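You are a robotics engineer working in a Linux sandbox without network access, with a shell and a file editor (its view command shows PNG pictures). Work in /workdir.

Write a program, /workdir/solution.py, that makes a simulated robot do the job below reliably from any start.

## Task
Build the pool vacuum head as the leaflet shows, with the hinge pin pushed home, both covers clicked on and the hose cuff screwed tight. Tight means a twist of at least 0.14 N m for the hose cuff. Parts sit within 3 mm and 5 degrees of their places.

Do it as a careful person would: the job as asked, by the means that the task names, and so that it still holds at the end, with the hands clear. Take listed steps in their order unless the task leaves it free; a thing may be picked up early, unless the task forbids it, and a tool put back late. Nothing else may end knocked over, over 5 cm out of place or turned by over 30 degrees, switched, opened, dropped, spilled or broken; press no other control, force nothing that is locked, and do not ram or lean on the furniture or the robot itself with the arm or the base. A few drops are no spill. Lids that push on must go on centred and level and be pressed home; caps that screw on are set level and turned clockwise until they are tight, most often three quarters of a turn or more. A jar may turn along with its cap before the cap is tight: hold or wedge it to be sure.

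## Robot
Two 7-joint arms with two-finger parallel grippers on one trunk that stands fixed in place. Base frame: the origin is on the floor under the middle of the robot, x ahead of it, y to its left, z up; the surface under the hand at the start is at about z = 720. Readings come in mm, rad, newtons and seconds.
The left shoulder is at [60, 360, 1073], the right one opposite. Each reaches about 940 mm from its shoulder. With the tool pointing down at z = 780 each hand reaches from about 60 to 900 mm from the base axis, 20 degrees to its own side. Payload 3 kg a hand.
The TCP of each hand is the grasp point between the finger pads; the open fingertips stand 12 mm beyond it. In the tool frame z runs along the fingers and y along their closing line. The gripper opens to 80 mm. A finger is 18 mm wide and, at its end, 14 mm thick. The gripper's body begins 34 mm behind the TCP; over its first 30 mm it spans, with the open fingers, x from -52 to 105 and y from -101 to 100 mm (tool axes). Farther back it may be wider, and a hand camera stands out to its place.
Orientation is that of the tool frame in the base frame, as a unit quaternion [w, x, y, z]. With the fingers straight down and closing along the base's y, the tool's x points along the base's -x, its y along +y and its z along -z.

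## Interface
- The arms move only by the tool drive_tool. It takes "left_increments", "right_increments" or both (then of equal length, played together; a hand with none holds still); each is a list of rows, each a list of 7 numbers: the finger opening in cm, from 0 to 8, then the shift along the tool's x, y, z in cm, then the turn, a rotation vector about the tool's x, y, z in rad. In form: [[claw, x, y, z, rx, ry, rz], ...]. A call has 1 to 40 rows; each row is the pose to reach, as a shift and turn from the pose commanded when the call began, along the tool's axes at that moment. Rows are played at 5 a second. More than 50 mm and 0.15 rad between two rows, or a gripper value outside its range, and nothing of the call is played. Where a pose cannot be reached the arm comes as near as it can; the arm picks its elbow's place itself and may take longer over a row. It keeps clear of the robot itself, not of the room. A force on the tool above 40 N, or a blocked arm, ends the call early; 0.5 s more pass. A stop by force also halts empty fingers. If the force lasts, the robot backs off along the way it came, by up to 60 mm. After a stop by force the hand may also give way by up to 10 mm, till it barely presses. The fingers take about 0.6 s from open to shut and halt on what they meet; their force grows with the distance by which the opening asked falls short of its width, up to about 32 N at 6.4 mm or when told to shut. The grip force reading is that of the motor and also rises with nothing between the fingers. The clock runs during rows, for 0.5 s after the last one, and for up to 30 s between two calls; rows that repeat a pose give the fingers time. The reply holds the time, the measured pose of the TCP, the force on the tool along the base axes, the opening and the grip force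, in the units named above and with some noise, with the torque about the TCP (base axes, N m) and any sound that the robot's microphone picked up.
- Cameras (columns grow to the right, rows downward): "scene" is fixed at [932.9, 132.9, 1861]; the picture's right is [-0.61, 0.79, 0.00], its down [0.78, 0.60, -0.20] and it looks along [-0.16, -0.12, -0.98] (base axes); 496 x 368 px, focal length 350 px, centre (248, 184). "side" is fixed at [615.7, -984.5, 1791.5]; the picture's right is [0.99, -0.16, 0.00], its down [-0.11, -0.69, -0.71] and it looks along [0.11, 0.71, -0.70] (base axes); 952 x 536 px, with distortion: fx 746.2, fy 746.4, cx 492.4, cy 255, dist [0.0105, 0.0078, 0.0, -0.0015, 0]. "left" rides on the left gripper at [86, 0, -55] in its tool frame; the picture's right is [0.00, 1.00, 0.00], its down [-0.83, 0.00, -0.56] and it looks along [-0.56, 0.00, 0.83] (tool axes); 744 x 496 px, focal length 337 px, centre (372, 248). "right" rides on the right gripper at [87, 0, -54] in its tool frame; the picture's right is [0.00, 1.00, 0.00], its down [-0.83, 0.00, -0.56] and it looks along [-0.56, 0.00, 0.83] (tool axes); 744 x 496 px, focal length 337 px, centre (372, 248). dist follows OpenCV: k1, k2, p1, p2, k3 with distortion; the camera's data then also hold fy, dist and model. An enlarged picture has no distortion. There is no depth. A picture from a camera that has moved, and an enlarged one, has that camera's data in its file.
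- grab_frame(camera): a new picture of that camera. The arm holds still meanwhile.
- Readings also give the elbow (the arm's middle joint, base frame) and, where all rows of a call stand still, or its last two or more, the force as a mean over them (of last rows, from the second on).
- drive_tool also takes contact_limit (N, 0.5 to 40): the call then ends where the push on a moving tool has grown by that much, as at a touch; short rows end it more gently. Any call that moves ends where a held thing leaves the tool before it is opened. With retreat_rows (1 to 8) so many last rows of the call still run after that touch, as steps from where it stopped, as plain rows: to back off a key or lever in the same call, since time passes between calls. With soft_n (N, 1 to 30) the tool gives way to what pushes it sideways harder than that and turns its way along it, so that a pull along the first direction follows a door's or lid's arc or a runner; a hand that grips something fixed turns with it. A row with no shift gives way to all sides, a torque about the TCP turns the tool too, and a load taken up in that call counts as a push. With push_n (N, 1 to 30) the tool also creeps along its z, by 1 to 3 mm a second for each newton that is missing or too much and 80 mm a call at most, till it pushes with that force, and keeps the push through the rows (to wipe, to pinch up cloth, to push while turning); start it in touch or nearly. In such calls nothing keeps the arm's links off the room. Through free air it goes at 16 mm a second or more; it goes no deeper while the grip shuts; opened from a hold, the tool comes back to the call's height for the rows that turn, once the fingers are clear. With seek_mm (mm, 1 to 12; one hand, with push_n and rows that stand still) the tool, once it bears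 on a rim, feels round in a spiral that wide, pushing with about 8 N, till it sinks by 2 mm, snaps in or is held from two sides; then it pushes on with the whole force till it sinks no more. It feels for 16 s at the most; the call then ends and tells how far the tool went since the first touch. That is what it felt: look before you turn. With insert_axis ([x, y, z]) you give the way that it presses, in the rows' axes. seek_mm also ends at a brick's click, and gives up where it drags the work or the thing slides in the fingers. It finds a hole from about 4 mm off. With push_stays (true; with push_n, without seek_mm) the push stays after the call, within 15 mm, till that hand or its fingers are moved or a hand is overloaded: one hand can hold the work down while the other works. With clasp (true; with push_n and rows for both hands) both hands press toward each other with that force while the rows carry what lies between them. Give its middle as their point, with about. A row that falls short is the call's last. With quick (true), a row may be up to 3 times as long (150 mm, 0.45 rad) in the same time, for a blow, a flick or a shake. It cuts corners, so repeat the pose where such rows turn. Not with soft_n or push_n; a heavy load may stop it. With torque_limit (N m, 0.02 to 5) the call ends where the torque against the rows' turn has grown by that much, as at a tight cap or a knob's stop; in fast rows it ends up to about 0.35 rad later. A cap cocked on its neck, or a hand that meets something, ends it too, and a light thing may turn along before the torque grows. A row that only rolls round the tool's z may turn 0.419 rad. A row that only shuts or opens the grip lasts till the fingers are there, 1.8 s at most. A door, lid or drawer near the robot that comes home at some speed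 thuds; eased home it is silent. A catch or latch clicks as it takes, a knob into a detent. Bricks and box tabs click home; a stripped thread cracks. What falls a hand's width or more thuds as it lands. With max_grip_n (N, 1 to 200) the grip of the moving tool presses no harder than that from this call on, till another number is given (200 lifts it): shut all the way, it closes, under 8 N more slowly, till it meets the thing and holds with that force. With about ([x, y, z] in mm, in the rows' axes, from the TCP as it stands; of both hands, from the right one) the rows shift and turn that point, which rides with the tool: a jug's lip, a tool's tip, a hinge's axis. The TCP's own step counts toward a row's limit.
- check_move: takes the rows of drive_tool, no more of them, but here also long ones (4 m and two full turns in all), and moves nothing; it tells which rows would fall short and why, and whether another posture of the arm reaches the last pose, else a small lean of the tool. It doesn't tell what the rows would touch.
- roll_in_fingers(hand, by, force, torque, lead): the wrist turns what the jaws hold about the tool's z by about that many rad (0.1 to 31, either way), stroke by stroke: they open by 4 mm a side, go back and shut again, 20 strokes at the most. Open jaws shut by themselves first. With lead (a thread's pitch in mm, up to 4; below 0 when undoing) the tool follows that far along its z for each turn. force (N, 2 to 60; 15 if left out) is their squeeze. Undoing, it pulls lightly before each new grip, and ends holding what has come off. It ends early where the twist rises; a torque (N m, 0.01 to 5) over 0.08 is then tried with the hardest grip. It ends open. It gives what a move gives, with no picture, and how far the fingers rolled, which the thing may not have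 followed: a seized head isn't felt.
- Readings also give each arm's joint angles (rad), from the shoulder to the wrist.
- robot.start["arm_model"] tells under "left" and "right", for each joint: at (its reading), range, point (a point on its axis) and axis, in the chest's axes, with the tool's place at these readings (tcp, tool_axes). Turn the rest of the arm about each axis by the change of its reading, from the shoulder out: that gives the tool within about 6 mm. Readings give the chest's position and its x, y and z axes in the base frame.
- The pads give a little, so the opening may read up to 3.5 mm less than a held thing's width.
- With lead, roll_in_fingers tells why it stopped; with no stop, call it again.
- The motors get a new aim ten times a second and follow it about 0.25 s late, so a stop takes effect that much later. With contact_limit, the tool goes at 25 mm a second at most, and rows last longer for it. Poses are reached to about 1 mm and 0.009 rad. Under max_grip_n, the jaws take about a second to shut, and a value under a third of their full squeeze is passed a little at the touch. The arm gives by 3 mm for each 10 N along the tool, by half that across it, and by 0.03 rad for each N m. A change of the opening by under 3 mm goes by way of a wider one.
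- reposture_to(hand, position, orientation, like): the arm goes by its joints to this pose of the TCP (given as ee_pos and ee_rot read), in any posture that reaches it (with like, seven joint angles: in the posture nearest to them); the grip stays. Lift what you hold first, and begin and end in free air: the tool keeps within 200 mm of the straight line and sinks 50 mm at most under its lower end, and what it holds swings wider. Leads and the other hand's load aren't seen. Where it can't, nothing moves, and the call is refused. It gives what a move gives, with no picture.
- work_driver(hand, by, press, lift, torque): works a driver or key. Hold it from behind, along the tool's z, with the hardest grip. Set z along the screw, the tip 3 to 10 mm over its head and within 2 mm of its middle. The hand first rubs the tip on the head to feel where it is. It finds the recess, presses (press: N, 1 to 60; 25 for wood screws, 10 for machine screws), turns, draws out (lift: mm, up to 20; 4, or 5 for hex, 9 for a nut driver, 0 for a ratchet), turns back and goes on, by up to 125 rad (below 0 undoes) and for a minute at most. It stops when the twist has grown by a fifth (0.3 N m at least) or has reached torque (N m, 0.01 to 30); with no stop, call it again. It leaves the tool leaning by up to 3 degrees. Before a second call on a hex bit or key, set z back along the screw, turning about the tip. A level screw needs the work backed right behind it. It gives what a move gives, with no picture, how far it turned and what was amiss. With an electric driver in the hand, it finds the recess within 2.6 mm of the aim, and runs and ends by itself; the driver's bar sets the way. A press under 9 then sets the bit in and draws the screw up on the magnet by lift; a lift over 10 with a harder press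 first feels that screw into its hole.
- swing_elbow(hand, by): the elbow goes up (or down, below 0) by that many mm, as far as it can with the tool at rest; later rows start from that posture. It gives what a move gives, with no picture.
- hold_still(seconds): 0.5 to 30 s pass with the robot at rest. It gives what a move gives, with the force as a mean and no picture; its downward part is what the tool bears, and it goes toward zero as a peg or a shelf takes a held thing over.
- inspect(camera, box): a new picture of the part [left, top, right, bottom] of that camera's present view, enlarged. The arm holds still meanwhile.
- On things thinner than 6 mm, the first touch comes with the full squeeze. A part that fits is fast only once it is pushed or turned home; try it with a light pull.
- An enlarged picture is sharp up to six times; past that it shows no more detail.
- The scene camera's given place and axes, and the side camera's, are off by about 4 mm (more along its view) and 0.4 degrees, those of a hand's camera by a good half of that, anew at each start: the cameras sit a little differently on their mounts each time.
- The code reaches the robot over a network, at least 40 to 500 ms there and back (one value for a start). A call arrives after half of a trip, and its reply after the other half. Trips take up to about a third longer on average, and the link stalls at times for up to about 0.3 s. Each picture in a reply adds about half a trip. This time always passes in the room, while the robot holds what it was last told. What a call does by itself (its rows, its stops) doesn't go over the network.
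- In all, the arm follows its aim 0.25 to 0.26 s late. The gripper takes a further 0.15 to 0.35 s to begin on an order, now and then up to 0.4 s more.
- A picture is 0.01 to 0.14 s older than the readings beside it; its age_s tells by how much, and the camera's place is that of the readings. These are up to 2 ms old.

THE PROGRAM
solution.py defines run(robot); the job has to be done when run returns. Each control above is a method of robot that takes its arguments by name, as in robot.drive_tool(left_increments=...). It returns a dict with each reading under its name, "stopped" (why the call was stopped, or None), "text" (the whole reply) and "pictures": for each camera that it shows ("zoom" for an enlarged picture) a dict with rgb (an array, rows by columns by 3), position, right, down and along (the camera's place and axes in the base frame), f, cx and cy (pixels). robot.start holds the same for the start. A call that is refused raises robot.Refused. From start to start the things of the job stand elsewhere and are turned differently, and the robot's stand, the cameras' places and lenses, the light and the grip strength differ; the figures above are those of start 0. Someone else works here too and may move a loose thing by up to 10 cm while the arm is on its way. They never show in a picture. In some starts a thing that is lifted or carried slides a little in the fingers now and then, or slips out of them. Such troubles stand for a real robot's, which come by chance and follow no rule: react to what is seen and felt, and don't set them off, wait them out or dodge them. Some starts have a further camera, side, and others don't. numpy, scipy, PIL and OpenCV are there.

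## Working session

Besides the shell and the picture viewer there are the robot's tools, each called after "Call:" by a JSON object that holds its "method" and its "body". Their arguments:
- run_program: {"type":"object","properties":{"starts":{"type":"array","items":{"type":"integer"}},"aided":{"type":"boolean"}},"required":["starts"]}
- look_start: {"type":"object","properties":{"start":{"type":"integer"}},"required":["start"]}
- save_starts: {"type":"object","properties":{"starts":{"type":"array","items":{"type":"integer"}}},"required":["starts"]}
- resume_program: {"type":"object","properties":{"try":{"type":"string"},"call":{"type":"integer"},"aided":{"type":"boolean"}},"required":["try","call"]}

Start 0 reads:
time_s: 0.0
left_ee_pos: [512.3, 268.1, 972.2]
left_ee_rot: [0.0, 0.0, 1.0, 0.0]
left_force: [0.4, -0.6, 0.4]
left_wrist_torque: [0.01, 0.0, -0.01]
left_finger_gap: 79.7
left_gripper_force: 0.0
left_joint angles: [0.115, -0.113, 0.086, 2.482, 0.014, 0.773, 0.19]
left_elbow: [106.4, 348.2, 1393.4]
right_ee_pos: [587.6, -169.7, 1039.7]
right_ee_rot: [0.0, 0.0, 1.0, 0.0]
right_force: [-0.2, -0.1, -0.3]
right_wrist_torque: [0.0, 0.0, -0.01]
right_finger_gap: 80.3
right_gripper_force: 0.0
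right_joint angles: [0.26, 0.07, 0.089, 2.066, -0.007, 1.005, 0.353]
right_elbow: [157.7, -325.1, 1384.0]
chest position: [-0.1, -0.2, 1073.1]
chest axes: [[1.0, 0.0, 0.0], [0.0, 1.0, 0.0], [0.0, 0.0, 1.0]]
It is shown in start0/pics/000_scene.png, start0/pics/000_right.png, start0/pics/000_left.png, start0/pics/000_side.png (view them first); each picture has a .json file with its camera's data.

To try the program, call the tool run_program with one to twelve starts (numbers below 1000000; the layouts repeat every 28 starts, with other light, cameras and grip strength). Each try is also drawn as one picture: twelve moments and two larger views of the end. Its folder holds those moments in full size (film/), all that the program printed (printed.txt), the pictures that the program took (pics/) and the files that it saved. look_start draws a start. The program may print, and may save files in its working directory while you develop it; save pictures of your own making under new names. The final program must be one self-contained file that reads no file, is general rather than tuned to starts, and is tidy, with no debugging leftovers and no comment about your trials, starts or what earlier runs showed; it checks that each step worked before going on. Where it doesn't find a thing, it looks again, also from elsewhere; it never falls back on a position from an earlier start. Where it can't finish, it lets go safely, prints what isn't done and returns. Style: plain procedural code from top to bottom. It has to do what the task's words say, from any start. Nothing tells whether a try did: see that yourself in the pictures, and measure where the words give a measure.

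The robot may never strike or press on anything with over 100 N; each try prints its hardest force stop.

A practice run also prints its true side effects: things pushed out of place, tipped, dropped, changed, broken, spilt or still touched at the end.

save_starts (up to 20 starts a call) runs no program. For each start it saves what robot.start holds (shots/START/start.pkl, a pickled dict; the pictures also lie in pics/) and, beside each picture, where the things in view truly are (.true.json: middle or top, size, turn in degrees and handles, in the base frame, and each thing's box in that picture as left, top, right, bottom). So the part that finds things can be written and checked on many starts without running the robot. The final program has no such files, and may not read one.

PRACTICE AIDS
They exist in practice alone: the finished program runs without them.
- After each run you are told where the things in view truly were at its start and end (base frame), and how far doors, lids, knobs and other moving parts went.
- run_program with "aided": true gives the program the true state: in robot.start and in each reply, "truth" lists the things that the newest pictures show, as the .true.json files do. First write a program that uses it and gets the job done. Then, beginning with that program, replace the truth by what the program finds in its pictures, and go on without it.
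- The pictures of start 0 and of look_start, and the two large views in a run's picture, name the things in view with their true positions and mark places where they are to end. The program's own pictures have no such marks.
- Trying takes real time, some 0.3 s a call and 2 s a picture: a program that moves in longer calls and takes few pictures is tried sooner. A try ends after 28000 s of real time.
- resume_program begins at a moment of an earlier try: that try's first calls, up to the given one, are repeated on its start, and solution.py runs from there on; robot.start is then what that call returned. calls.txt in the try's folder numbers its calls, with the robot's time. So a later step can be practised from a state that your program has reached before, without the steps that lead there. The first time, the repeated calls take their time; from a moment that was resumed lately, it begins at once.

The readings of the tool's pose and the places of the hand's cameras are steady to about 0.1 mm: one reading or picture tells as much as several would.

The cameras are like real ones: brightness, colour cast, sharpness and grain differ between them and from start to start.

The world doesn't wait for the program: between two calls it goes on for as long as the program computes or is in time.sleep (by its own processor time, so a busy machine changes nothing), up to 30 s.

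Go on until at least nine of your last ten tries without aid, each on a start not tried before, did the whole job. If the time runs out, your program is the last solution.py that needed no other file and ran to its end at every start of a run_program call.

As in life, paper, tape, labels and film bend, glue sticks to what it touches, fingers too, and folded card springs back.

```bash
cd /workdir; ls -laR . | head -50; cat start0/pics/*.json
```

```text
.:
total 16
drwxr-xr-x  4 agent agent 4096 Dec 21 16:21 .
drwxr-xr-x 22 root  root  4096 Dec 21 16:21 ..
drwxr-xr-x  2 agent agent 4096 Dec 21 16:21 pics
drwxr-xr-x  3 agent agent 4096 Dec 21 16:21 start0

./pics:
total 8
drwxr-xr-x 2 agent agent 4096 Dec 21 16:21 .
drwxr-xr-x 4 agent agent 4096 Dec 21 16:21 ..

./start0:
total 12
drwxr-xr-x 3 agent agent 4096 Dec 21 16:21 .
drwxr-xr-x 4 agent agent 4096 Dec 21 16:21 ..
drwxr-xr-x 2 agent agent 4096 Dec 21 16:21 pics

./start0/pics:
total 1916
drwxr-xr-x 2 agent agent   4096 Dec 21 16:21 .
drwxr-xr-x 3 agent agent   4096 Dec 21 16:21 ..
-rw-r--r-- 1 agent agent    195 Jan  1  1970 000_left.json
-rw-r--r-- 1 agent agent 463514 Jan  1  1970 000_left.png
-rw-r--r-- 1 agent agent    195 Jan  1  1970 000_right.json
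-rw-r--r-- 1 agent agent 493786 Jan  1  1970 000_right.png
-rw-r--r-- 1 agent agent    196 Jan  1  1970 000_scene.json
-rw-r--r-- 1 agent agent 318842 Jan  1  1970 000_scene.png
-rw-r--r-- 1 agent agent    271 Jan  1  1970 000_side.json
-rw-r--r-- 1 agent agent 654066 Jan  1  1970 000_side.png
{"position": [427.2, 267.0, 1027.0], "right": [-0.0004, 1.0, -0.0019], "down": [0.8269, 0.0014, 0.5624], "along": [0.5624, -0.0013, -0.8269], "f": 336.9, "cx": 372.0, "cy": 248.0, "age_s": 0.036}{"position": [500.3, -169.0, 1093.9], "right": [-0.0005, 1.0, -0.002], "down": [0.8268, 0.0015, 0.5625], "along": [0.5625, -0.0013, -0.8268], "f": 336.9, "cx": 372.0, "cy": 248.0, "age_s": 0.041}{"position": [932.9, 132.9, 1861.0], "right": [-0.6085, 0.7936, 0.0], "down": [0.7782, 0.5967, -0.1959], "along": [-0.1555, -0.1192, -0.9806], "f": 350.3, "cx": 248.0, "cy": 184.0, "age_s": 0.085}{"position": [615.7, -984.5, 1791.5], "right": [0.9876, -0.1569, 0.0], "down": [-0.1098, -0.6916, -0.7139], "along": [0.112, 0.7051, -0.7002], "f": 746.2, "cx": 492.4, "cy": 255.0, "fy": 746.4, "dist": [0.0105, 0.0078, 0.0, -0.0015, 0], "model": "radial", "age_s": 0.087}
```

View /workdir/start0/pics/000_scene.png

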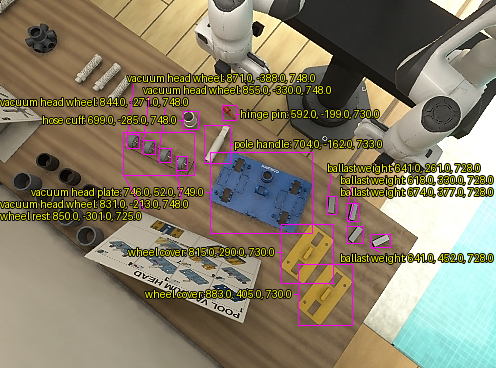

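View /workdir/start0/pics/000_right.png

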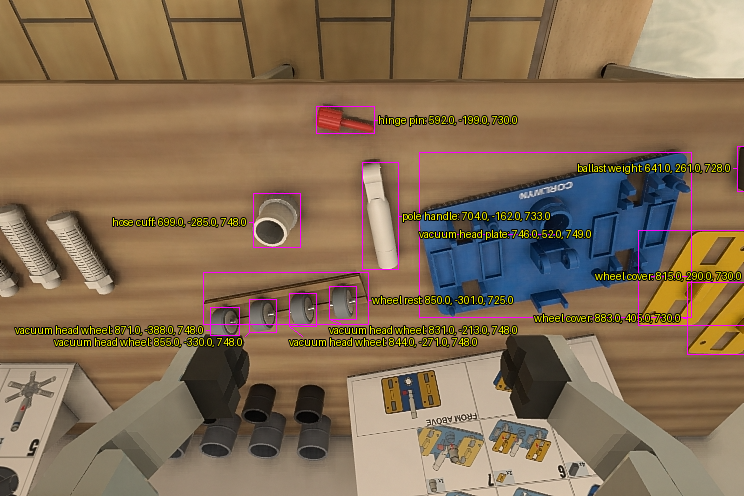

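View /workdir/start0/pics/000_left.png

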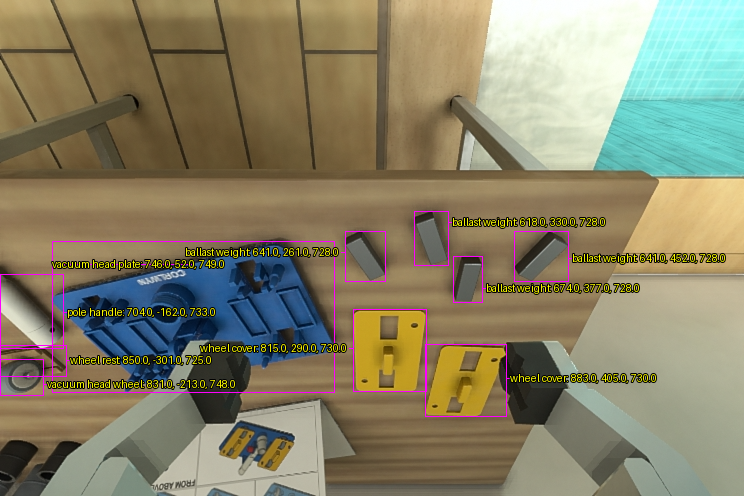

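View /workdir/start0/pics/000_side.png

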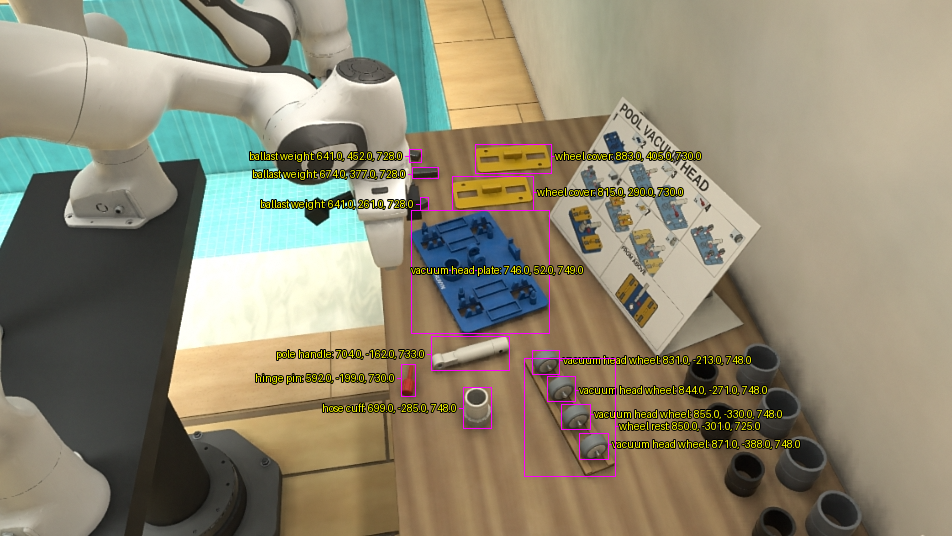

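Call:
{"method": "save_starts", "body": {"starts": [0,1,2,3,4,5,6,7,8,9,10,11,12,13,14,15,16,17,18,19]}}

```text
shots/0: start.pkl, pics/000_scene.true.json, pics/000_right.true.json, pics/000_left.true.json, pics/000_side.true.json
shots/1: start.pkl, pics/000_scene.true.json, pics/000_right.true.json, pics/000_left.true.json, pics/000_side.true.json
shots/2: start.pkl, pics/000_scene.true.json, pics/000_right.true.json, pics/000_left.true.json, pics/000_side.true.json
shots/3: start.pkl, pics/000_scene.true.json, pics/000_right.true.json, pics/000_left.true.json, pics/000_side.true.json
shots/4: start.pkl, pics/000_scene.true.json, pics/000_right.true.json, pics/000_left.true.json, pics/000_side.true.json
shots/5: start.pkl, pics/000_scene.true.json, pics/000_right.true.json, pics/000_left.true.json, pics/000_side.true.json
shots/6: start.pkl, pics/000_scene.true.json, pics/000_right.true.json, pics/000_left.true.json, pics/000_side.true.json
shots/7: start.pkl, pics/000_scene.true.json, pics/000_right.true.json, pics/000_left.true.json, pics/000_side.true.json
shots/8: start.pkl, pics/000_scene.true.json, pics/000_right.true.json, pics/000_left.true.json, pics/000_side.true.json
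shots/9: start.pkl, pics/000_scene.true.json, pics/000_right.true.json, pics/000_left.true.json, pics/000_side.true.json
shots/10: start.pkl, pics/000_scene.true.json, pics/000_right.true.json, pics/000_left.true.json, pics/000_side.true.json
shots/11: start.pkl, pics/000_scene.true.json, pics/000_right.true.json, pics/000_left.true.json, pics/000_side.true.json
shots/12: start.pkl, pics/000_scene.true.json, pics/000_right.true.json, pics/000_left.true.json, pics/000_side.true.json
shots/13: start.pkl, pics/000_scene.true.json, pics/000_right.true.json, pics/000_left.true.json, pics/000_side.true.json
shots/14: start.pkl, pics/000_scene.true.json, pics/000_right.true.json, pics/000_left.true.json, pics/000_side.true.json
shots/15: start.pkl, pics/000_scene.true.json, pics/000_right.true.json, pics/000_left.true.json, pics/000_side.true.json
shots/16: start.pkl, pics/000_scene.true.json, pics/000_right.true.json, pics/000_left.true.json, pics/000_side.true.json
shots/17: start.pkl, pics/000_scene.true.json, pics/000_right.true.json, pics/000_left.true.json, pics/000_side.true.json
shots/18: start.pkl, pics/000_scene.true.json, pics/000_right.true.json, pics/000_left.true.json, pics/000_side.true.json
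shots/19: start.pkl, pics/000_scene.true.json, pics/000_right.true.json, pics/000_left.true.json, pics/000_side.true.json
```

Call:
{"method": "save_starts", "body": {"starts": [20,21,22,23,24,25,26,27]}}

```text
shots/20: start.pkl, pics/000_scene.true.json, pics/000_right.true.json, pics/000_left.true.json, pics/000_side.true.json
shots/21: start.pkl, pics/000_scene.true.json, pics/000_right.true.json, pics/000_left.true.json, pics/000_side.true.json
shots/22: start.pkl, pics/000_scene.true.json, pics/000_right.true.json, pics/000_left.true.json, pics/000_side.true.json
shots/23: start.pkl, pics/000_scene.true.json, pics/000_right.true.json, pics/000_left.true.json, pics/000_side.true.json
shots/24: start.pkl, pics/000_scene.true.json, pics/000_right.true.json, pics/000_left.true.json, pics/000_side.true.json
shots/25: start.pkl, pics/000_scene.true.json, pics/000_right.true.json, pics/000_left.true.json, pics/000_side.true.json
shots/26: start.pkl, pics/000_scene.true.json, pics/000_right.true.json, pics/000_left.true.json, pics/000_side.true.json
shots/27: start.pkl, pics/000_scene.true.json, pics/000_right.true.json, pics/000_left.true.json, pics/000_side.true.json
```

```bash
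cd /workdir; ls shots/0 shots/0/pics; cat shots/0/pics/000_scene.true.json; python3 -c "
import pickle
d=pickle.load(open('shots/0/start.pkl','rb'))
for k,v in d.items():
    if k=='pictures':
        for c,p in v.items(): print(c,{a:(b if a!='rgb' else b.shape) for a,b in p.items()})
    else: print(k,repr(v))
"; nproc; free -g; python3 --version; pip list 2>/dev/null
```

```text
shots/0:
pics
start.pkl

shots/0/pics:
000_left.json
000_left.png
000_left.true.json
000_right.json
000_right.png
000_right.true.json
000_scene.json
000_scene.png
000_scene.true.json
000_side.json
000_side.png
000_side.true.json
{"time_s": 0.0, "things": [{"name": "vacuum head plate", "centre": [746.0, 52.0, 749.0], "size": [300.0, 180.0, 58.0], "yaw": -75.0, "tilt": 0, "foot_top_z": [720.0, 778.0], "box": [210, 152, 312, 233]}, {"name": "pole handle", "centre": [704.0, -162.0, 733.0], "size": [27.0, 139.0, 27.0], "yaw": -80.0, "tilt": 0, "foot_top_z": [720.0, 747.0], "box": [204, 125, 230, 163]}, {"name": "hinge pin", "centre": [592.0, -199.0, 730.0], "size": [59.0, 20.0, 21.0], "yaw": -103.0, "tilt": 18, "foot_top_z": [717.0, 743.0], "box": [222, 105, 236, 120]}, {"name": "vacuum head wheel", "centre": [831.0, -213.0, 748.0], "size": [38.0, 44.0, 44.0], "yaw": -77.0, "tilt": 3, "foot_top_z": [725.0, 771.0], "box": [176, 156, 187, 170]}, {"name": "ballast weight", "centre": [641.0, 452.0, 728.0], "size": [20.0, 56.0, 16.0], "yaw": -118.0, "tilt": 0, "foot_top_z": [720.0, 736.0], "box": [371, 234, 390, 247]}, {"name": "vacuum head wheel", "centre": [844.0, -271.0, 748.0], "size": [38.0, 44.0, 44.0], "yaw": -77.0, "tilt": 3, "foot_top_z": [725.0, 771.0], "box": [159, 148, 171, 162]}, {"name": "ballast weight", "centre": [674.0, 377.0, 728.0], "size": [20.0, 56.0, 16.0], "yaw": -92.0, "tilt": 0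, "foot_top_z": [720.0, 736.0], "box": [347, 226, 363, 243]}, {"name": "vacuum head wheel", "centre": [855.0, -330.0, 748.0], "size": [38.0, 44.0, 44.0], "yaw": -77.0, "tilt": 3, "foot_top_z": [725.0, 771.0], "box": [143, 140, 155, 154]}, {"name": "ballast weight", "centre": [618.0, 330.0, 728.0], "size": [20.0, 56.0, 16.0], "yaw": -69.0, "tilt": 0, "foot_top_z": [720.0, 736.0], "box": [347, 203, 358, 221]}, {"name": "vacuum head wheel", "centre": [871.0, -388.0, 748.0], "size": [38.0, 44.0, 44.0], "yaw": -77.0, "tilt": 3, "foot_top_z": [725.0, 771.0], "box": [127, 134, 139, 148]}, {"name": "ballast weight", "centre": [641.0, 261.0, 728.0], "size": [20.0, 56.0, 16.0], "yaw": -62.0, "tilt": 0, "foot_top_z": [720.0, 736.0], "box": [327, 196, 336, 214]}, {"name": "wheel cover", "centre": [883.0, 405.0, 730.0], "size": [92.0, 172.0, 21.0], "yaw": -93.0, "tilt": 0, "foot_top_z": [720.0, 741.0], "box": [298, 264, 352, 325]}, {"name": "wheel cover", "centre": [815.0, 290.0, 730.0], "size": [92.0, 172.0, 21.0], "yaw": -90.0, "tilt": 0, "foot_top_z": [720.0, 741.0], "box": [281, 224, 333, 283]}, {"name": "hose cuff", "centre": [699.0, -285.0, 748.0], "size": [46.0, 46.0, 56.0], "yaw": -81.0, "tilt": 0, "foot_top_z": [720.0, 776.0], "box": [183, 111, 198, 129]}, {"name": "wheel rest", "centre": [850.0, -301.0, 725.0], "size": [240.0, 52.0, 10.0], "yaw": -77.0, "tilt": 0, "foot_top_z": [720.0, 730.0], "box": [123, 132, 194, 175]}]}stopped None
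text 'time_s: 0.0\nleft_ee_pos: [512.3, 268.1, 972.2]\nleft_ee_rot: [0.0, 0.0, 1.0, 0.0]\nleft_force: [0.4, -0.6, 0.4]\nleft_wrist_torque: [0.01, 0.0, -0.01]\nleft_finger_gap: 79.7\nleft_gripper_force: 0.0\nleft_joint angles: [0.115, -0.113, 0.086, 2.482, 0.014, 0.773, 0.19]\nleft_elbow: [106.4, 348.2, 1393.4]\nright_ee_pos: [587.6, -169.7, 1039.7]\nright_ee_rot: [0.0, 0.0, 1.0, 0.0]\nright_force: [-0.2, -0.1, -0.3]\nright_wrist_torque: [0.0, 0.0, -0.01]\nright_finger_gap: 80.3\nright_gripper_force: 0.0\nright_joint angles: [0.26, 0.07, 0.089, 2.066, -0.007, 1.005, 0.353]\nright_elbow: [157.7, -325.1, 1384.0]\nchest position: [-0.1, -0.2, 1073.1]\nchest axes: [[1.0, 0.0, 0.0], [0.0, 1.0, 0.0], [0.0, 0.0, 1.0]]'
time_s 0.0
left_ee_pos [512.3, 268.1, 972.2]
left_ee_rot [0.0, 0.0, 1.0, 0.0]
left_force [0.4, -0.6, 0.4]
left_wrist_torque [0.01, 0.0, -0.01]
left_finger_gap 79.7
left_gripper_force 0.0
left_joint angles [0.115, -0.113, 0.086, 2.482, 0.014, 0.773, 0.19]
left_elbow [106.4, 348.2, 1393.4]
right_ee_pos [587.6, -169.7, 1039.7]
right_ee_rot [0.0, 0.0, 1.0, 0.0]
right_force [-0.2, -0.1, -0.3]
right_wrist_torque [0.0, 0.0, -0.01]
right_finger_gap 80.3
right_gripper_force 0.0
right_joint angles [0.26, 0.07, 0.089, 2.066, -0.007, 1.005, 0.353]
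right_elbow [157.7, -325.1, 1384.0]
chest position [-0.1, -0.2, 1073.1]
chest axes [[1.0, 0.0, 0.0], [0.0, 1.0, 0.0], [0.0, 0.0, 1.0]]
scene {'position': array([ 932.9,  132.9, 1861. ]), 'right': array([-0.6085,  0.7936,  0.    ]), 'down': array([ 0.7782,  0.5967, -0.1959]), 'along': array([-0.1555, -0.1192, -0.9806]), 'f': 350.3, 'cx': 248.0, 'cy': 184.0, 'age_s': 0.085, 'rgb': (368, 496, 3)}
right {'position': array([ 500.3, -169. , 1093.9]), 'right': array([-5.e-04,  1.e+00, -2.e-03]), 'down': array([0.8268, 0.0015, 0.5625]), 'along': array([ 0.5625, -0.0013, -0.8268]), 'f': 336.9, 'cx': 372.0, 'cy': 248.0, 'age_s': 0.041, 'rgb': (496, 744, 3)}
left {'position': array([ 427.2,  267. , 1027. ]), 'right': array([-4.0e-04,  1.0e+00, -1.9e-03]), 'down': array([0.8269, 0.0014, 0.5624]), 'along': array([ 0.5624, -0.0013, -0.8269]), 'f': 336.9, 'cx': 372.0, 'cy': 248.0, 'age_s': 0.036, 'rgb': (496, 744, 3)}
side {'position': array([ 615.7, -984.5, 1791.5]), 'right': array([ 0.9876, -0.1569,  0.    ]), 'down': array([-0.1098, -0.6916, -0.7139]), 'along': array([ 0.112 ,  0.7051, -0.7002]), 'f': 746.2, 'cx': 492.4, 'cy': 255.0, 'fy': 746.4, 'dist': array([ 0.0105,  0.0078,  0.    , -0.0015,  0.    ]), 'model': 'radial', 'age_s': 0.087, 'rgb': (536, 952, 3)}
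arm_model {'left': {'at': [0.11502, -0.1138, 0.0857, 2.48168, 0.01379, 0.77336, 0.19024], 'range': [[-2.86234, 2.86234], [-1.72788, 1.72788], [-2.86234, 2.86234], [0.10472, 3.03687], [-2.86234, 2.86234], [-0.57596, 3.12414], [-3.64774, 2.07694]], 'point': [[60.0, 360.0, 0.0], [60.0, 360.0, 0.0], [24.3, 364.1, 314.0], [104.7, 347.7, 323.3], [425.8, 284.7, 106.1], [425.8, 284.7, 106.1], [512.2, 268.1, -0.9]], 'axis': [[0.0, 0.0, -1.0], [0.1148, 0.9934, 0.0], [0.1128, -0.013, -0.9935], [0.1988, 0.98, 0.0097], [-0.6859, 0.1321, 0.7156], [0.1891, 0.982, 0.0], [0.0, 0.0, 1.0]], 'slides': [False, False, False, False, False, False, False], 'tcp': [512.2, 268.1, -100.9], 'tool_axes': [[-1.0, 0.0, 0.0], [0.0, 1.0, 0.0], [0.0, 0.0, -1.0]]}, 'right': {'at': [0.25918, 0.06981, 0.08884, 2.0663, -0.00733, 1.00583, 0.35168], 'range': [[-2.86234, 2.86234], [-1.72788, 1.72788], [-2.86234, 2.86234], [0.10472, 3.03687], [-2.86234, 2.86234], [-0.57596, 3.12414], [-3.64774, 2.07694]], 'point': [[60.0, -360.0, 0.0], [60.0, -360.0, 0.0], [81.3, -354.3, 315.2], [158.7, -326.3, 309.5], [504.8, -199.9, 173.6], [504.8, -199.9, 173.6], [587.4, -169.5, 66.6]], 'axis': [[0.0, 0.0, 1.0], [-0.2563, 0.9666, 0.0], [0.0674, 0.0179, 0.9976], [-0.3409, 0.9401, 0.0062], [0.7929, 0.291, -0.5354], [-0.3446, 0.9388, 0.0], [0.0, 0.0, -1.0]], 'slides': [False, False, False, False, False, False, False], 'tcp': [587.4, -169.5, -33.4], 'tool_axes': [[-1.0, 0.0, 0.0], [0.0, 1.0, 0.0], [0.0, 0.0, -1.0]]}}
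2
               total        used        free      shared  buff/cache   available
Mem:               3           0           3           0           0           3
Swap:              0           0           0
Python 3.13.15
```

```bash
cd /workdir; cat > dump.py <<'E'
import json,pickle,glob
for s in range(28):
    d=pickle.load(open(f'shots/{s}/start.pkl','rb'))
    th={}
    for c in ['scene','left','right','side']:
        try: j=json.load(open(f'shots/{s}/pics/000_{c}.true.json'))
        except: continue
        for t in j['things']: th[(t['name'],tuple(t['centre']))]=t
    print('==',s,list(d['pictures']),d['left_ee_pos'],d['right_ee_pos'],d['pictures']['scene']['position'],d['chest position'])
    for k in sorted(th):
        t=th[k]; print('   ',t['name'],t['centre'],t['size'],t['yaw'],t['tilt'],t['foot_top_z'])
E
python3 dump.py | head -150; python3 -c "
import cv2,scipy,numpy,PIL;print(cv2.__version__,scipy.__version__,numpy.__version__,PIL.__version__)
try:
    import matplotlib; print('mpl')
except Exception as e: print(e)"
```

```text
== 0 ['scene', 'right', 'left', 'side'] [512.3, 268.1, 972.2] [587.6, -169.7, 1039.7] [ 932.9  132.9 1861. ] [-0.1, -0.2, 1073.1]
    ballast weight [618.0, 330.0, 728.0] [20.0, 56.0, 16.0] -69.0 0 [720.0, 736.0]
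    ballast weight [641.0, 261.0, 728.0] [20.0, 56.0, 16.0] -62.0 0 [720.0, 736.0]
    ballast weight [641.0, 452.0, 728.0] [20.0, 56.0, 16.0] -118.0 0 [720.0, 736.0]
    ballast weight [674.0, 377.0, 728.0] [20.0, 56.0, 16.0] -92.0 0 [720.0, 736.0]
    hinge pin [592.0, -199.0, 730.0] [59.0, 20.0, 21.0] -103.0 18 [717.0, 743.0]
    hose cuff [699.0, -285.0, 748.0] [46.0, 46.0, 56.0] -81.0 0 [720.0, 776.0]
    pole handle [704.0, -162.0, 733.0] [27.0, 139.0, 27.0] -80.0 0 [720.0, 747.0]
    vacuum head plate [746.0, 52.0, 749.0] [300.0, 180.0, 58.0] -75.0 0 [720.0, 778.0]
    vacuum head wheel [831.0, -213.0, 748.0] [38.0, 44.0, 44.0] -77.0 3 [725.0, 771.0]
    vacuum head wheel [844.0, -271.0, 748.0] [38.0, 44.0, 44.0] -77.0 3 [725.0, 771.0]
    vacuum head wheel [855.0, -330.0, 748.0] [38.0, 44.0, 44.0] -77.0 3 [725.0, 771.0]
    vacuum head wheel [871.0, -388.0, 748.0] [38.0, 44.0, 44.0] -77.0 3 [725.0, 771.0]
    wheel cover [815.0, 290.0, 730.0] [92.0, 172.0, 21.0] -90.0 0 [720.0, 741.0]
    wheel cover [883.0, 405.0, 730.0] [92.0, 172.0, 21.0] -93.0 0 [720.0, 741.0]
    wheel rest [850.0, -301.0, 725.0] [240.0, 52.0, 10.0] -77.0 0 [720.0, 730.0]
== 1 ['scene', 'right', 'left', 'side'] [591.1, 277.9, 966.9] [601.2, -201.3, 1069.9] [ 728.7  245.7 1928.3] [-0.1, -0.1, 1073.1]
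    ballast weight [618.0, 398.0, 728.0] [20.0, 56.0, 16.0] -113.0 0 [720.0, 736.0]
    ballast weight [676.0, 321.0, 728.0] [20.0, 56.0, 16.0] -58.0 0 [720.0, 736.0]
    ballast weight [679.0, 259.0, 728.0] [20.0, 56.0, 16.0] -90.0 0 [720.0, 736.0]
    ballast weight [709.0, 498.0, 728.0] [20.0, 56.0, 16.0] -94.0 0 [720.0, 736.0]
    hinge pin [626.0, -296.0, 730.0] [59.0, 20.0, 21.0] -73.0 18 [717.0, 743.0]
    hose cuff [739.0, -290.0, 748.0] [46.0, 46.0, 56.0] -93.0 0 [720.0, 776.0]
    pole handle [667.0, -205.0, 733.0] [27.0, 139.0, 27.0] -83.0 0 [720.0, 747.0]
    vacuum head plate [749.0, 59.0, 749.0] [300.0, 180.0, 58.0] -77.0 0 [720.0, 778.0]
    vacuum head wheel [841.0, -392.0, 748.0] [38.0, 44.0, 44.0] -107.0 3 [725.0, 771.0]
    vacuum head wheel [856.0, -334.0, 748.0] [38.0, 44.0, 44.0] -107.0 3 [725.0, 771.0]
    vacuum head wheel [876.0, -277.0, 748.0] [38.0, 44.0, 44.0] -107.0 3 [725.0, 771.0]
    vacuum head wheel [894.0, -220.0, 748.0] [38.0, 44.0, 44.0] -107.0 3 [725.0, 771.0]
    wheel cover [834.0, 290.0, 730.0] [92.0, 172.0, 21.0] -90.0 0 [720.0, 741.0]
    wheel cover [926.0, 435.0, 730.0] [92.0, 172.0, 21.0] -116.0 0 [720.0, 741.0]
    wheel rest [866.0, -305.0, 725.0] [240.0, 52.0, 10.0] -107.0 0 [720.0, 730.0]
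== 2 ['scene', 'right', 'left', 'side'] [513.0, 232.0, 1045.1] [490.8, -212.9, 1068.5] [ 480.6  -65.6 1858.6] [0.0, -0.0, 1073.2]
    ballast weight [607.0, 234.0, 728.0] [20.0, 56.0, 16.0] -70.0 0 [720.0, 736.0]
    ballast weight [617.0, 452.0, 728.0] [20.0, 56.0, 16.0] -100.0 0 [720.0, 736.0]
    ballast weight [630.0, 308.0, 728.0] [20.0, 56.0, 16.0] -75.0 0 [720.0, 736.0]
    ballast weight [634.0, 361.0, 728.0] [20.0, 56.0, 16.0] -102.0 0 [720.0, 736.0]
    hinge pin [610.0, -302.0, 730.0] [59.0, 20.0, 21.0] -105.0 18 [717.0, 743.0]
    hose cuff [698.0, -254.0, 748.0] [46.0, 46.0, 56.0] -67.0 0 [720.0, 776.0]
    pole handle [672.0, -161.0, 733.0] [27.0, 139.0, 27.0] -78.0 0 [720.0, 747.0]
    vacuum head plate [793.0, 43.0, 749.0] [300.0, 180.0, 58.0] -85.0 0 [720.0, 778.0]
    vacuum head wheel [810.0, -215.0, 748.0] [38.0, 44.0, 44.0] -77.0 3 [725.0, 771.0]
    vacuum head wheel [823.0, -274.0, 748.0] [38.0, 44.0, 44.0] -77.0 3 [725.0, 771.0]
    vacuum head wheel [835.0, -333.0, 748.0] [38.0, 44.0, 44.0] -77.0 3 [725.0, 771.0]
    vacuum head wheel [850.0, -391.0, 748.0] [38.0, 44.0, 44.0] -77.0 3 [725.0, 771.0]
    wheel cover [806.0, 425.0, 730.0] [92.0, 172.0, 21.0] -99.0 0 [720.0, 741.0]
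    wheel cover [815.0, 284.0, 730.0] [92.0, 172.0, 21.0] -95.0 0 [720.0, 741.0]
== 3 ['scene', 'right', 'left', 'side'] [570.1, 236.8, 968.7] [376.0, -636.3, 1008.6] [ 953.9 -257.5 1977.2] [-0.0, 0.1, 1073.0]
    ballast weight [619.0, 473.0, 728.0] [20.0, 56.0, 16.0] -109.0 0 [720.0, 736.0]
    ballast weight [646.0, 359.0, 728.0] [20.0, 56.0, 16.0] -96.0 0 [720.0, 736.0]
    ballast weight [670.0, 306.0, 728.0] [20.0, 56.0, 16.0] -82.0 0 [720.0, 736.0]
    ballast weight [682.0, 238.0, 728.0] [20.0, 56.0, 16.0] -66.0 0 [720.0, 736.0]
    hinge pin [604.0, -304.0, 730.0] [59.0, 20.0, 21.0] -64.0 18 [717.0, 743.0]
    hose cuff [719.0, -334.0, 748.0] [46.0, 46.0, 56.0] -66.0 0 [720.0, 776.0]
    pole handle [648.0, -188.0, 733.0] [27.0, 139.0, 27.0] -66.0 0 [720.0, 747.0]
    vacuum head plate [741.0, 26.0, 749.0] [300.0, 180.0, 58.0] -89.0 0 [720.0, 778.0]
    vacuum head wheel [830.0, -368.0, 748.0] [38.0, 44.0, 44.0] -96.0 3 [725.0, 771.0]
    vacuum head wheel [833.0, -308.0, 748.0] [38.0, 44.0, 44.0] -96.0 3 [725.0, 771.0]
    vacuum head wheel [841.0, -248.0, 748.0] [38.0, 44.0, 44.0] -96.0 3 [725.0, 771.0]
    vacuum head wheel [847.0, -189.0, 748.0] [38.0, 44.0, 44.0] -96.0 3 [725.0, 771.0]
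    wheel cover [823.0, 292.0, 730.0] [92.0, 172.0, 21.0] -85.0 0 [720.0, 741.0]
    wheel cover [892.0, 448.0, 730.0] [92.0, 172.0, 21.0] -72.0 0 [720.0, 741.0]
== 4 ['scene', 'right', 'left', 'side'] [567.2, 323.9, 1020.9] [510.5, -169.7, 1064.7] [ 525.8 -237.8 1864.8] [0.1, 0.1, 1073.1]
    ballast weight [643.0, 396.0, 728.0] [20.0, 56.0, 16.0] -115.0 0 [720.0, 736.0]
    ballast weight [648.0, 313.0, 728.0] [20.0, 56.0, 16.0] -77.0 0 [720.0, 736.0]
    ballast weight [650.0, 482.0, 728.0] [20.0, 56.0, 16.0] -74.0 0 [720.0, 736.0]
    ballast weight [681.0, 243.0, 728.0] [20.0, 56.0, 16.0] -102.0 0 [720.0, 736.0]
    hinge pin [630.0, -290.0, 730.0] [59.0, 20.0, 21.0] -58.0 18 [717.0, 743.0]
    hose cuff [707.0, -320.0, 748.0] [46.0, 46.0, 56.0] -111.0 0 [720.0, 776.0]
    pole handle [680.0, -199.0, 733.0] [27.0, 139.0, 27.0] -82.0 0 [720.0, 747.0]
    vacuum head plate [738.0, 51.0, 749.0] [300.0, 180.0, 58.0] -86.0 0 [720.0, 778.0]
    vacuum head wheel [829.0, -201.0, 748.0] [38.0, 44.0, 44.0] -82.0 3 [725.0, 771.0]
    vacuum head wheel [838.0, -260.0, 748.0] [38.0, 44.0, 44.0] -82.0 3 [725.0, 771.0]
    vacuum head wheel [844.0, -320.0, 748.0] [38.0, 44.0, 44.0] -82.0 3 [725.0, 771.0]
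    vacuum head wheel [855.0, -379.0, 748.0] [38.0, 44.0, 44.0] -82.0 3 [725.0, 771.0]
    wheel cover [829.0, 290.0, 730.0] [92.0, 172.0, 21.0] -90.0 0 [720.0, 741.0]
    wheel cover [871.0, 454.0, 730.0] [92.0, 172.0, 21.0] -110.0 0 [720.0, 741.0]
== 5 ['scene', 'right', 'left', 'side'] [583.1, 244.8, 1051.8] [628.5, -225.9, 974.2] [ 991.2  -19.5 1829.6] [-0.1, 0.0, 1072.9]
    ballast weight [616.0, 475.0, 728.0] [20.0, 56.0, 16.0] -73.0 0 [720.0, 736.0]
    ballast weight [632.0, 420.0, 728.0] [20.0, 56.0, 16.0] -89.0 0 [720.0, 736.0]
    ballast weight [634.0, 299.0, 728.0] [20.0, 56.0, 16.0] -101.0 0 [720.0, 736.0]
    ballast weight [651.0, 367.0, 728.0] [20.0, 56.0, 16.0] -77.0 0 [720.0, 736.0]
    hinge pin [605.0, -180.0, 730.0] [59.0, 20.0, 21.0] -94.0 18 [717.0, 743.0]
    hose cuff [727.0, -296.0, 748.0] [46.0, 46.0, 56.0] -104.0 0 [720.0, 776.0]
    pole handle [705.0, -187.0, 733.0] [27.0, 139.0, 27.0] -107.0 0 [720.0, 747.0]
    slotted lateral [761.0, -552.0, 734.0] [32.0, 28.0, 120.0] -87.0 90 [720.0, 748.0]
    vacuum head plate [747.0, 54.0, 749.0] [300.0, 180.0, 58.0] -84.0 0 [720.0, 778.0]
    vacuum head wheel [827.0, -167.0, 748.0] [38.0, 44.0, 44.0] -88.0 3 [725.0, 771.0]
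    vacuum head wheel [830.0, -287.0, 748.0] [38.0, 44.0, 44.0] -88.0 3 [725.0, 771.0]
    vacuum head wheel [830.0, -227.0, 748.0] [38.0, 44.0, 44.0] -88.0 3 [725.0, 771.0]
    vacuum head wheel [834.0, -347.0, 748.0] [38.0, 44.0, 44.0] -88.0 3 [725.0, 771.0]
    wheel cover [802.0, 285.0, 730.0] [92.0, 172.0, 21.0] -85.0 0 [720.0, 741.0]
    wheel cover [822.0, 430.0, 730.0] [92.0, 172.0, 21.0] -67.0 0 [720.0, 741.0]
    wheel rest [830.0, -257.0, 725.0] [240.0, 52.0, 10.0] -88.0 0 [720.0, 730.0]
== 6 ['scene', 'right', 'left', 'side'] [483.9, 177.4, 1032.9] [632.3, -245.4, 977.5] [ 502.   229.2 1853.3] [-0.0, 0.1, 1073.0]
    ballast weight [611.0, 279.0, 728.0] [20.0, 56.0, 16.0] -90.0 0 [720.0, 736.0]
    ballast weight [626.0, 326.0, 728.0] [20.0, 56.0, 16.0] -94.0 0 [720.0, 736.0]
    ballast weight [629.0, 384.0, 728.0] [20.0, 56.0, 16.0] -80.0 0 [720.0, 736.0]
    ballast weight [649.0, 430.0, 728.0] [20.0, 56.0, 16.0] -75.0 0 [720.0, 736.0]
    hinge pin [602.0, -309.0, 730.0] [59.0, 20.0, 21.0] -65.0 18 [717.0, 743.0]
    hose cuff [694.0, -256.0, 748.0] [46.0, 46.0, 56.0] -106.0 0 [720.0, 776.0]
    pole handle [648.0, -169.0, 733.0] [27.0, 139.0, 27.0] -67.0 0 [720.0, 747.0]
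    slotted lateral [761.0, -552.0, 734.0] [32.0, 28.0, 120.0] -87.0 90 [720.0, 748.0]
    vacuum head plate [741.0, 59.0, 749.0] [300.0, 180.0, 58.0] -81.0 0 [720.0, 778.0]
    vacuum head wheel [858.0, -378.0, 748.0] [38.0, 44.0, 44.0] -114.0 3 [725.0, 771.0]
    vacuum head wheel [880.0, -322.0, 748.0] [38.0, 44.0, 44.0] -114.0 3 [725.0, 771.0]
    vacuum head wheel [906.0, -268.0, 748.0] [38.0, 44.0, 44.0] -114.0 3 [725.0, 771.0]
    vacuum head wheel [930.0, -213.0, 748.0] [38.0, 44.0, 44.0] -114.0 3 [725.0, 771.0]
    wheel cover [807.0, 296.0, 730.0] [92.0, 172.0, 21.0] -90.0 0 [720.0, 741.0]
    wheel cover [811.0, 455.0, 730.0] [92.0, 172.0, 21.0] -103.0 0 [720.0, 741.0]
    wheel rest [893.0, -295.0, 725.0] [240.0, 52.0, 10.0] -114.0 0 [720.0, 730.0]
== 7 ['scene', 'right', 'left', 'side'] [478.9, 200.2, 1033.1] [544.5, -223.4, 1069.1] [ 538.8 -190.5 1844.7] [-0.0, 0.0, 1073.0]
    ballast weight [608.0, 219.0, 728.0] [20.0, 56.0, 16.0] -92.0 0 [720.0, 736.0]
    ballast weight [613.0, 311.0, 728.0] [20.0, 56.0, 16.0] -88.0 0 [720.0, 736.0]
    ballast weight [616.0, 428.0, 728.0] [20.0, 56.0, 16.0] -102.0 0 [720.0, 736.0]
    ballast weight [650.0, 383.0, 728.0] [20.0, 56.0, 16.0] -80.0 0 [720.0, 736.0]
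    hinge pin [669.0, -314.0, 730.0] [59.0, 20.0, 21.0] -82.0 18 [717.0, 743.0]
    hose cuff [746.0, -320.0, 748.0] [46.0, 46.0, 56.0] -125.0 0 [720.0, 776.0]
    pole handle [671.0, -185.0, 733.0] [27.0, 139.0, 27.0] -83.0 0 [720.0, 747.0]
    vacuum head plate [789.0, 45.0, 749.0] [300.0, 180.0, 58.0] -102.0 0 [720.0, 778.0]
    vacuum head wheel [821.0, -225.0, 748.0] [38.0, 44.0, 44.0] -87.0 3 [725.0, 771.0]
    vacuum head wheel [824.0, -285.0, 748.0] [38.0, 44.0, 44.0] -87.0 3 [725.0, 771.0]
    vacuum head wheel [825.0, -345.0, 748.0] [38.0, 44.0, 44.0] -87.0 3 [725.0, 771.0]
    vacuum head wheel [830.0, -405.0, 748.0] [38.0, 44.0, 44.0] -87.0 3 [725.0, 771.0]
    wheel cover [802.0, 460.0, 730.0] [92.0, 172.0, 21.0] -105.0 0 [720.0, 741.0]
    wheel cover [803.0, 305.0, 730.0] [92.0, 172.0, 21.0] -108.0 0 [720.0, 741.0]
== 8 ['scene', 'right', 'left', 'side'] [646.3, 256.1, 1026.9] [537.1, -200.6, 1037.9] [ 346.2  416.1 2164.3] [0.2, -0.1, 1073.0]
    ballast weight [603.0, 199.0, 728.0] [20.0, 56.0, 16.0] -100.0 0 [720.0, 736.0]
    ballast weight [621.0, 414.0, 728.0] [20.0, 56.0, 16.0] -113.0 0 [720.0, 736.0]
    ballast weight [624.0, 339.0, 728.0] [20.0, 56.0, 16.0] -91.0 0 [720.0, 736.0]
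    ballast weight [663.0, 480.0, 728.0] [20.0, 56.0, 16.0] -119.0 0 [720.0, 736.0]
    hinge pin [613.0, -274.0, 730.0] [59.0, 20.0, 21.0] -69.0 18 [717.0, 743.0]
    hose cuff [719.0, -256.0, 748.0] [46.0, 46.0, 56.0] -111.0 0 [720.0, 776.0]
    pole handle [668.0, -167.0, 733.0] [27.0, 139.0, 27.0] -108.0 0 [720.0, 747.0]
    vacuum head plate [768.0, 62.0, 749.0] [300.0, 180.0, 58.0] -97.0 0 [720.0, 778.0]
    vacuum head wheel [828.0, -385.0, 748.0] [38.0, 44.0, 44.0] -92.0 3 [725.0, 771.0]
    vacuum head wheel [828.0, -324.0, 748.0] [38.0, 44.0, 44.0] -92.0 3 [725.0, 771.0]
    vacuum head wheel [833.0, -265.0, 748.0] [38.0, 44.0, 44.0] -92.0 3 [725.0, 771.0]
    vacuum head wheel [835.0, -205.0, 748.0] [38.0, 44.0, 44.0] -92.0 3 [725.0, 771.0]
    wheel cover [785.0, 309.0, 730.0] [92.0, 172.0, 21.0] -102.0 0 [720.0, 741.0]
    wheel cover [838.0, 461.0, 730.0] [92.0, 172.0, 21.0] -98.0 0 [720.0, 741.0]
    wheel rest [831.0, -295.0, 725.0] [240.0, 52.0, 10.0] -92.0 0 [720.0, 730.0]
== 9 ['scene', 'right', 'left', 'side'] [559.6, 293.0, 1008.6] [465.3, -718.6, 968.7] [ 471.     4.  1991.6] [-0.0, -0.1, 1073.0]
    ballast weight [608.0, 301.0, 728.0] [20.0, 56.0, 16.0] -83.0 0 [720.0, 736.0]
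    ballast weight [621.0, 233.0, 728.0] [20.0, 56.0, 16.0] -95.0 0 [720.0, 736.0]
    ballast weight [667.0, 434.0, 728.0] [20.0, 56.0, 16.0] -79.0 0 [720.0, 736.0]
    ballast weight [672.0, 359.0, 728.0] [20.0, 56.0, 16.0] -88.0 0 [720.0, 736.0]
    hinge pin [609.0, -297.0, 730.0] [59.0, 20.0, 21.0] -67.0 18 [717.0, 743.0]
    hose cuff [699.0, -287.0, 748.0] [46.0, 46.0, 56.0] -57.0 0 [720.0, 776.0]
    pole handle [691.0, -192.0, 733.0] [27.0, 139.0, 27.0] -95.0 0 [720.0, 747.0]
4.12.0 1.16.1 2.3.5 12.3.0
No module named 'matplotlib'Traceback (most recent call last):
  File "/workdir/dump.py", line 11, in <module>
    t=th[k]; print('   ',t['name'],t['centre'],t['size'],t['yaw'],t['tilt'],t['foot_top_z'])
             ~~~~~^^^^^^^^^^^^^^^^^^^^^^^^^^^^^^^^^^^^^^^^^^^^^^^^^^^^^^^^^^^^^^^^^^^^^^^^^^
BrokenPipeError: [Errno 32] Broken pipe
```

```bash
cd /workdir; python3 -c "
from PIL import Image
import pickle
ims=[Image.fromarray(pickle.load(open(f'shots/{s}/start.pkl','rb'))['pictures']['scene']['rgb']) for s in range(28)]
print([i.size for i in ims])
for k in range(2):
    W=Image.new('RGB',(496*4,368*4))
    for i,im in enumerate(ims[k*14:k*14+14]): W.paste(im,((i%4)*496,(i//4)*368))
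    W.save(f'm{k}.png')
"
```

```text
[(496, 368), (496, 368), (496, 368), (496, 368), (496, 368), (496, 368), (496, 368), (496, 368), (496, 368), (496, 368), (496, 368), (496, 368), (496, 368), (496, 368), (496, 368), (496, 368), (496, 368), (496, 368), (496, 368), (496, 368), (496, 368), (496, 368), (496, 368), (496, 368), (496, 368), (496, 368), (496, 368), (496, 368)]
```

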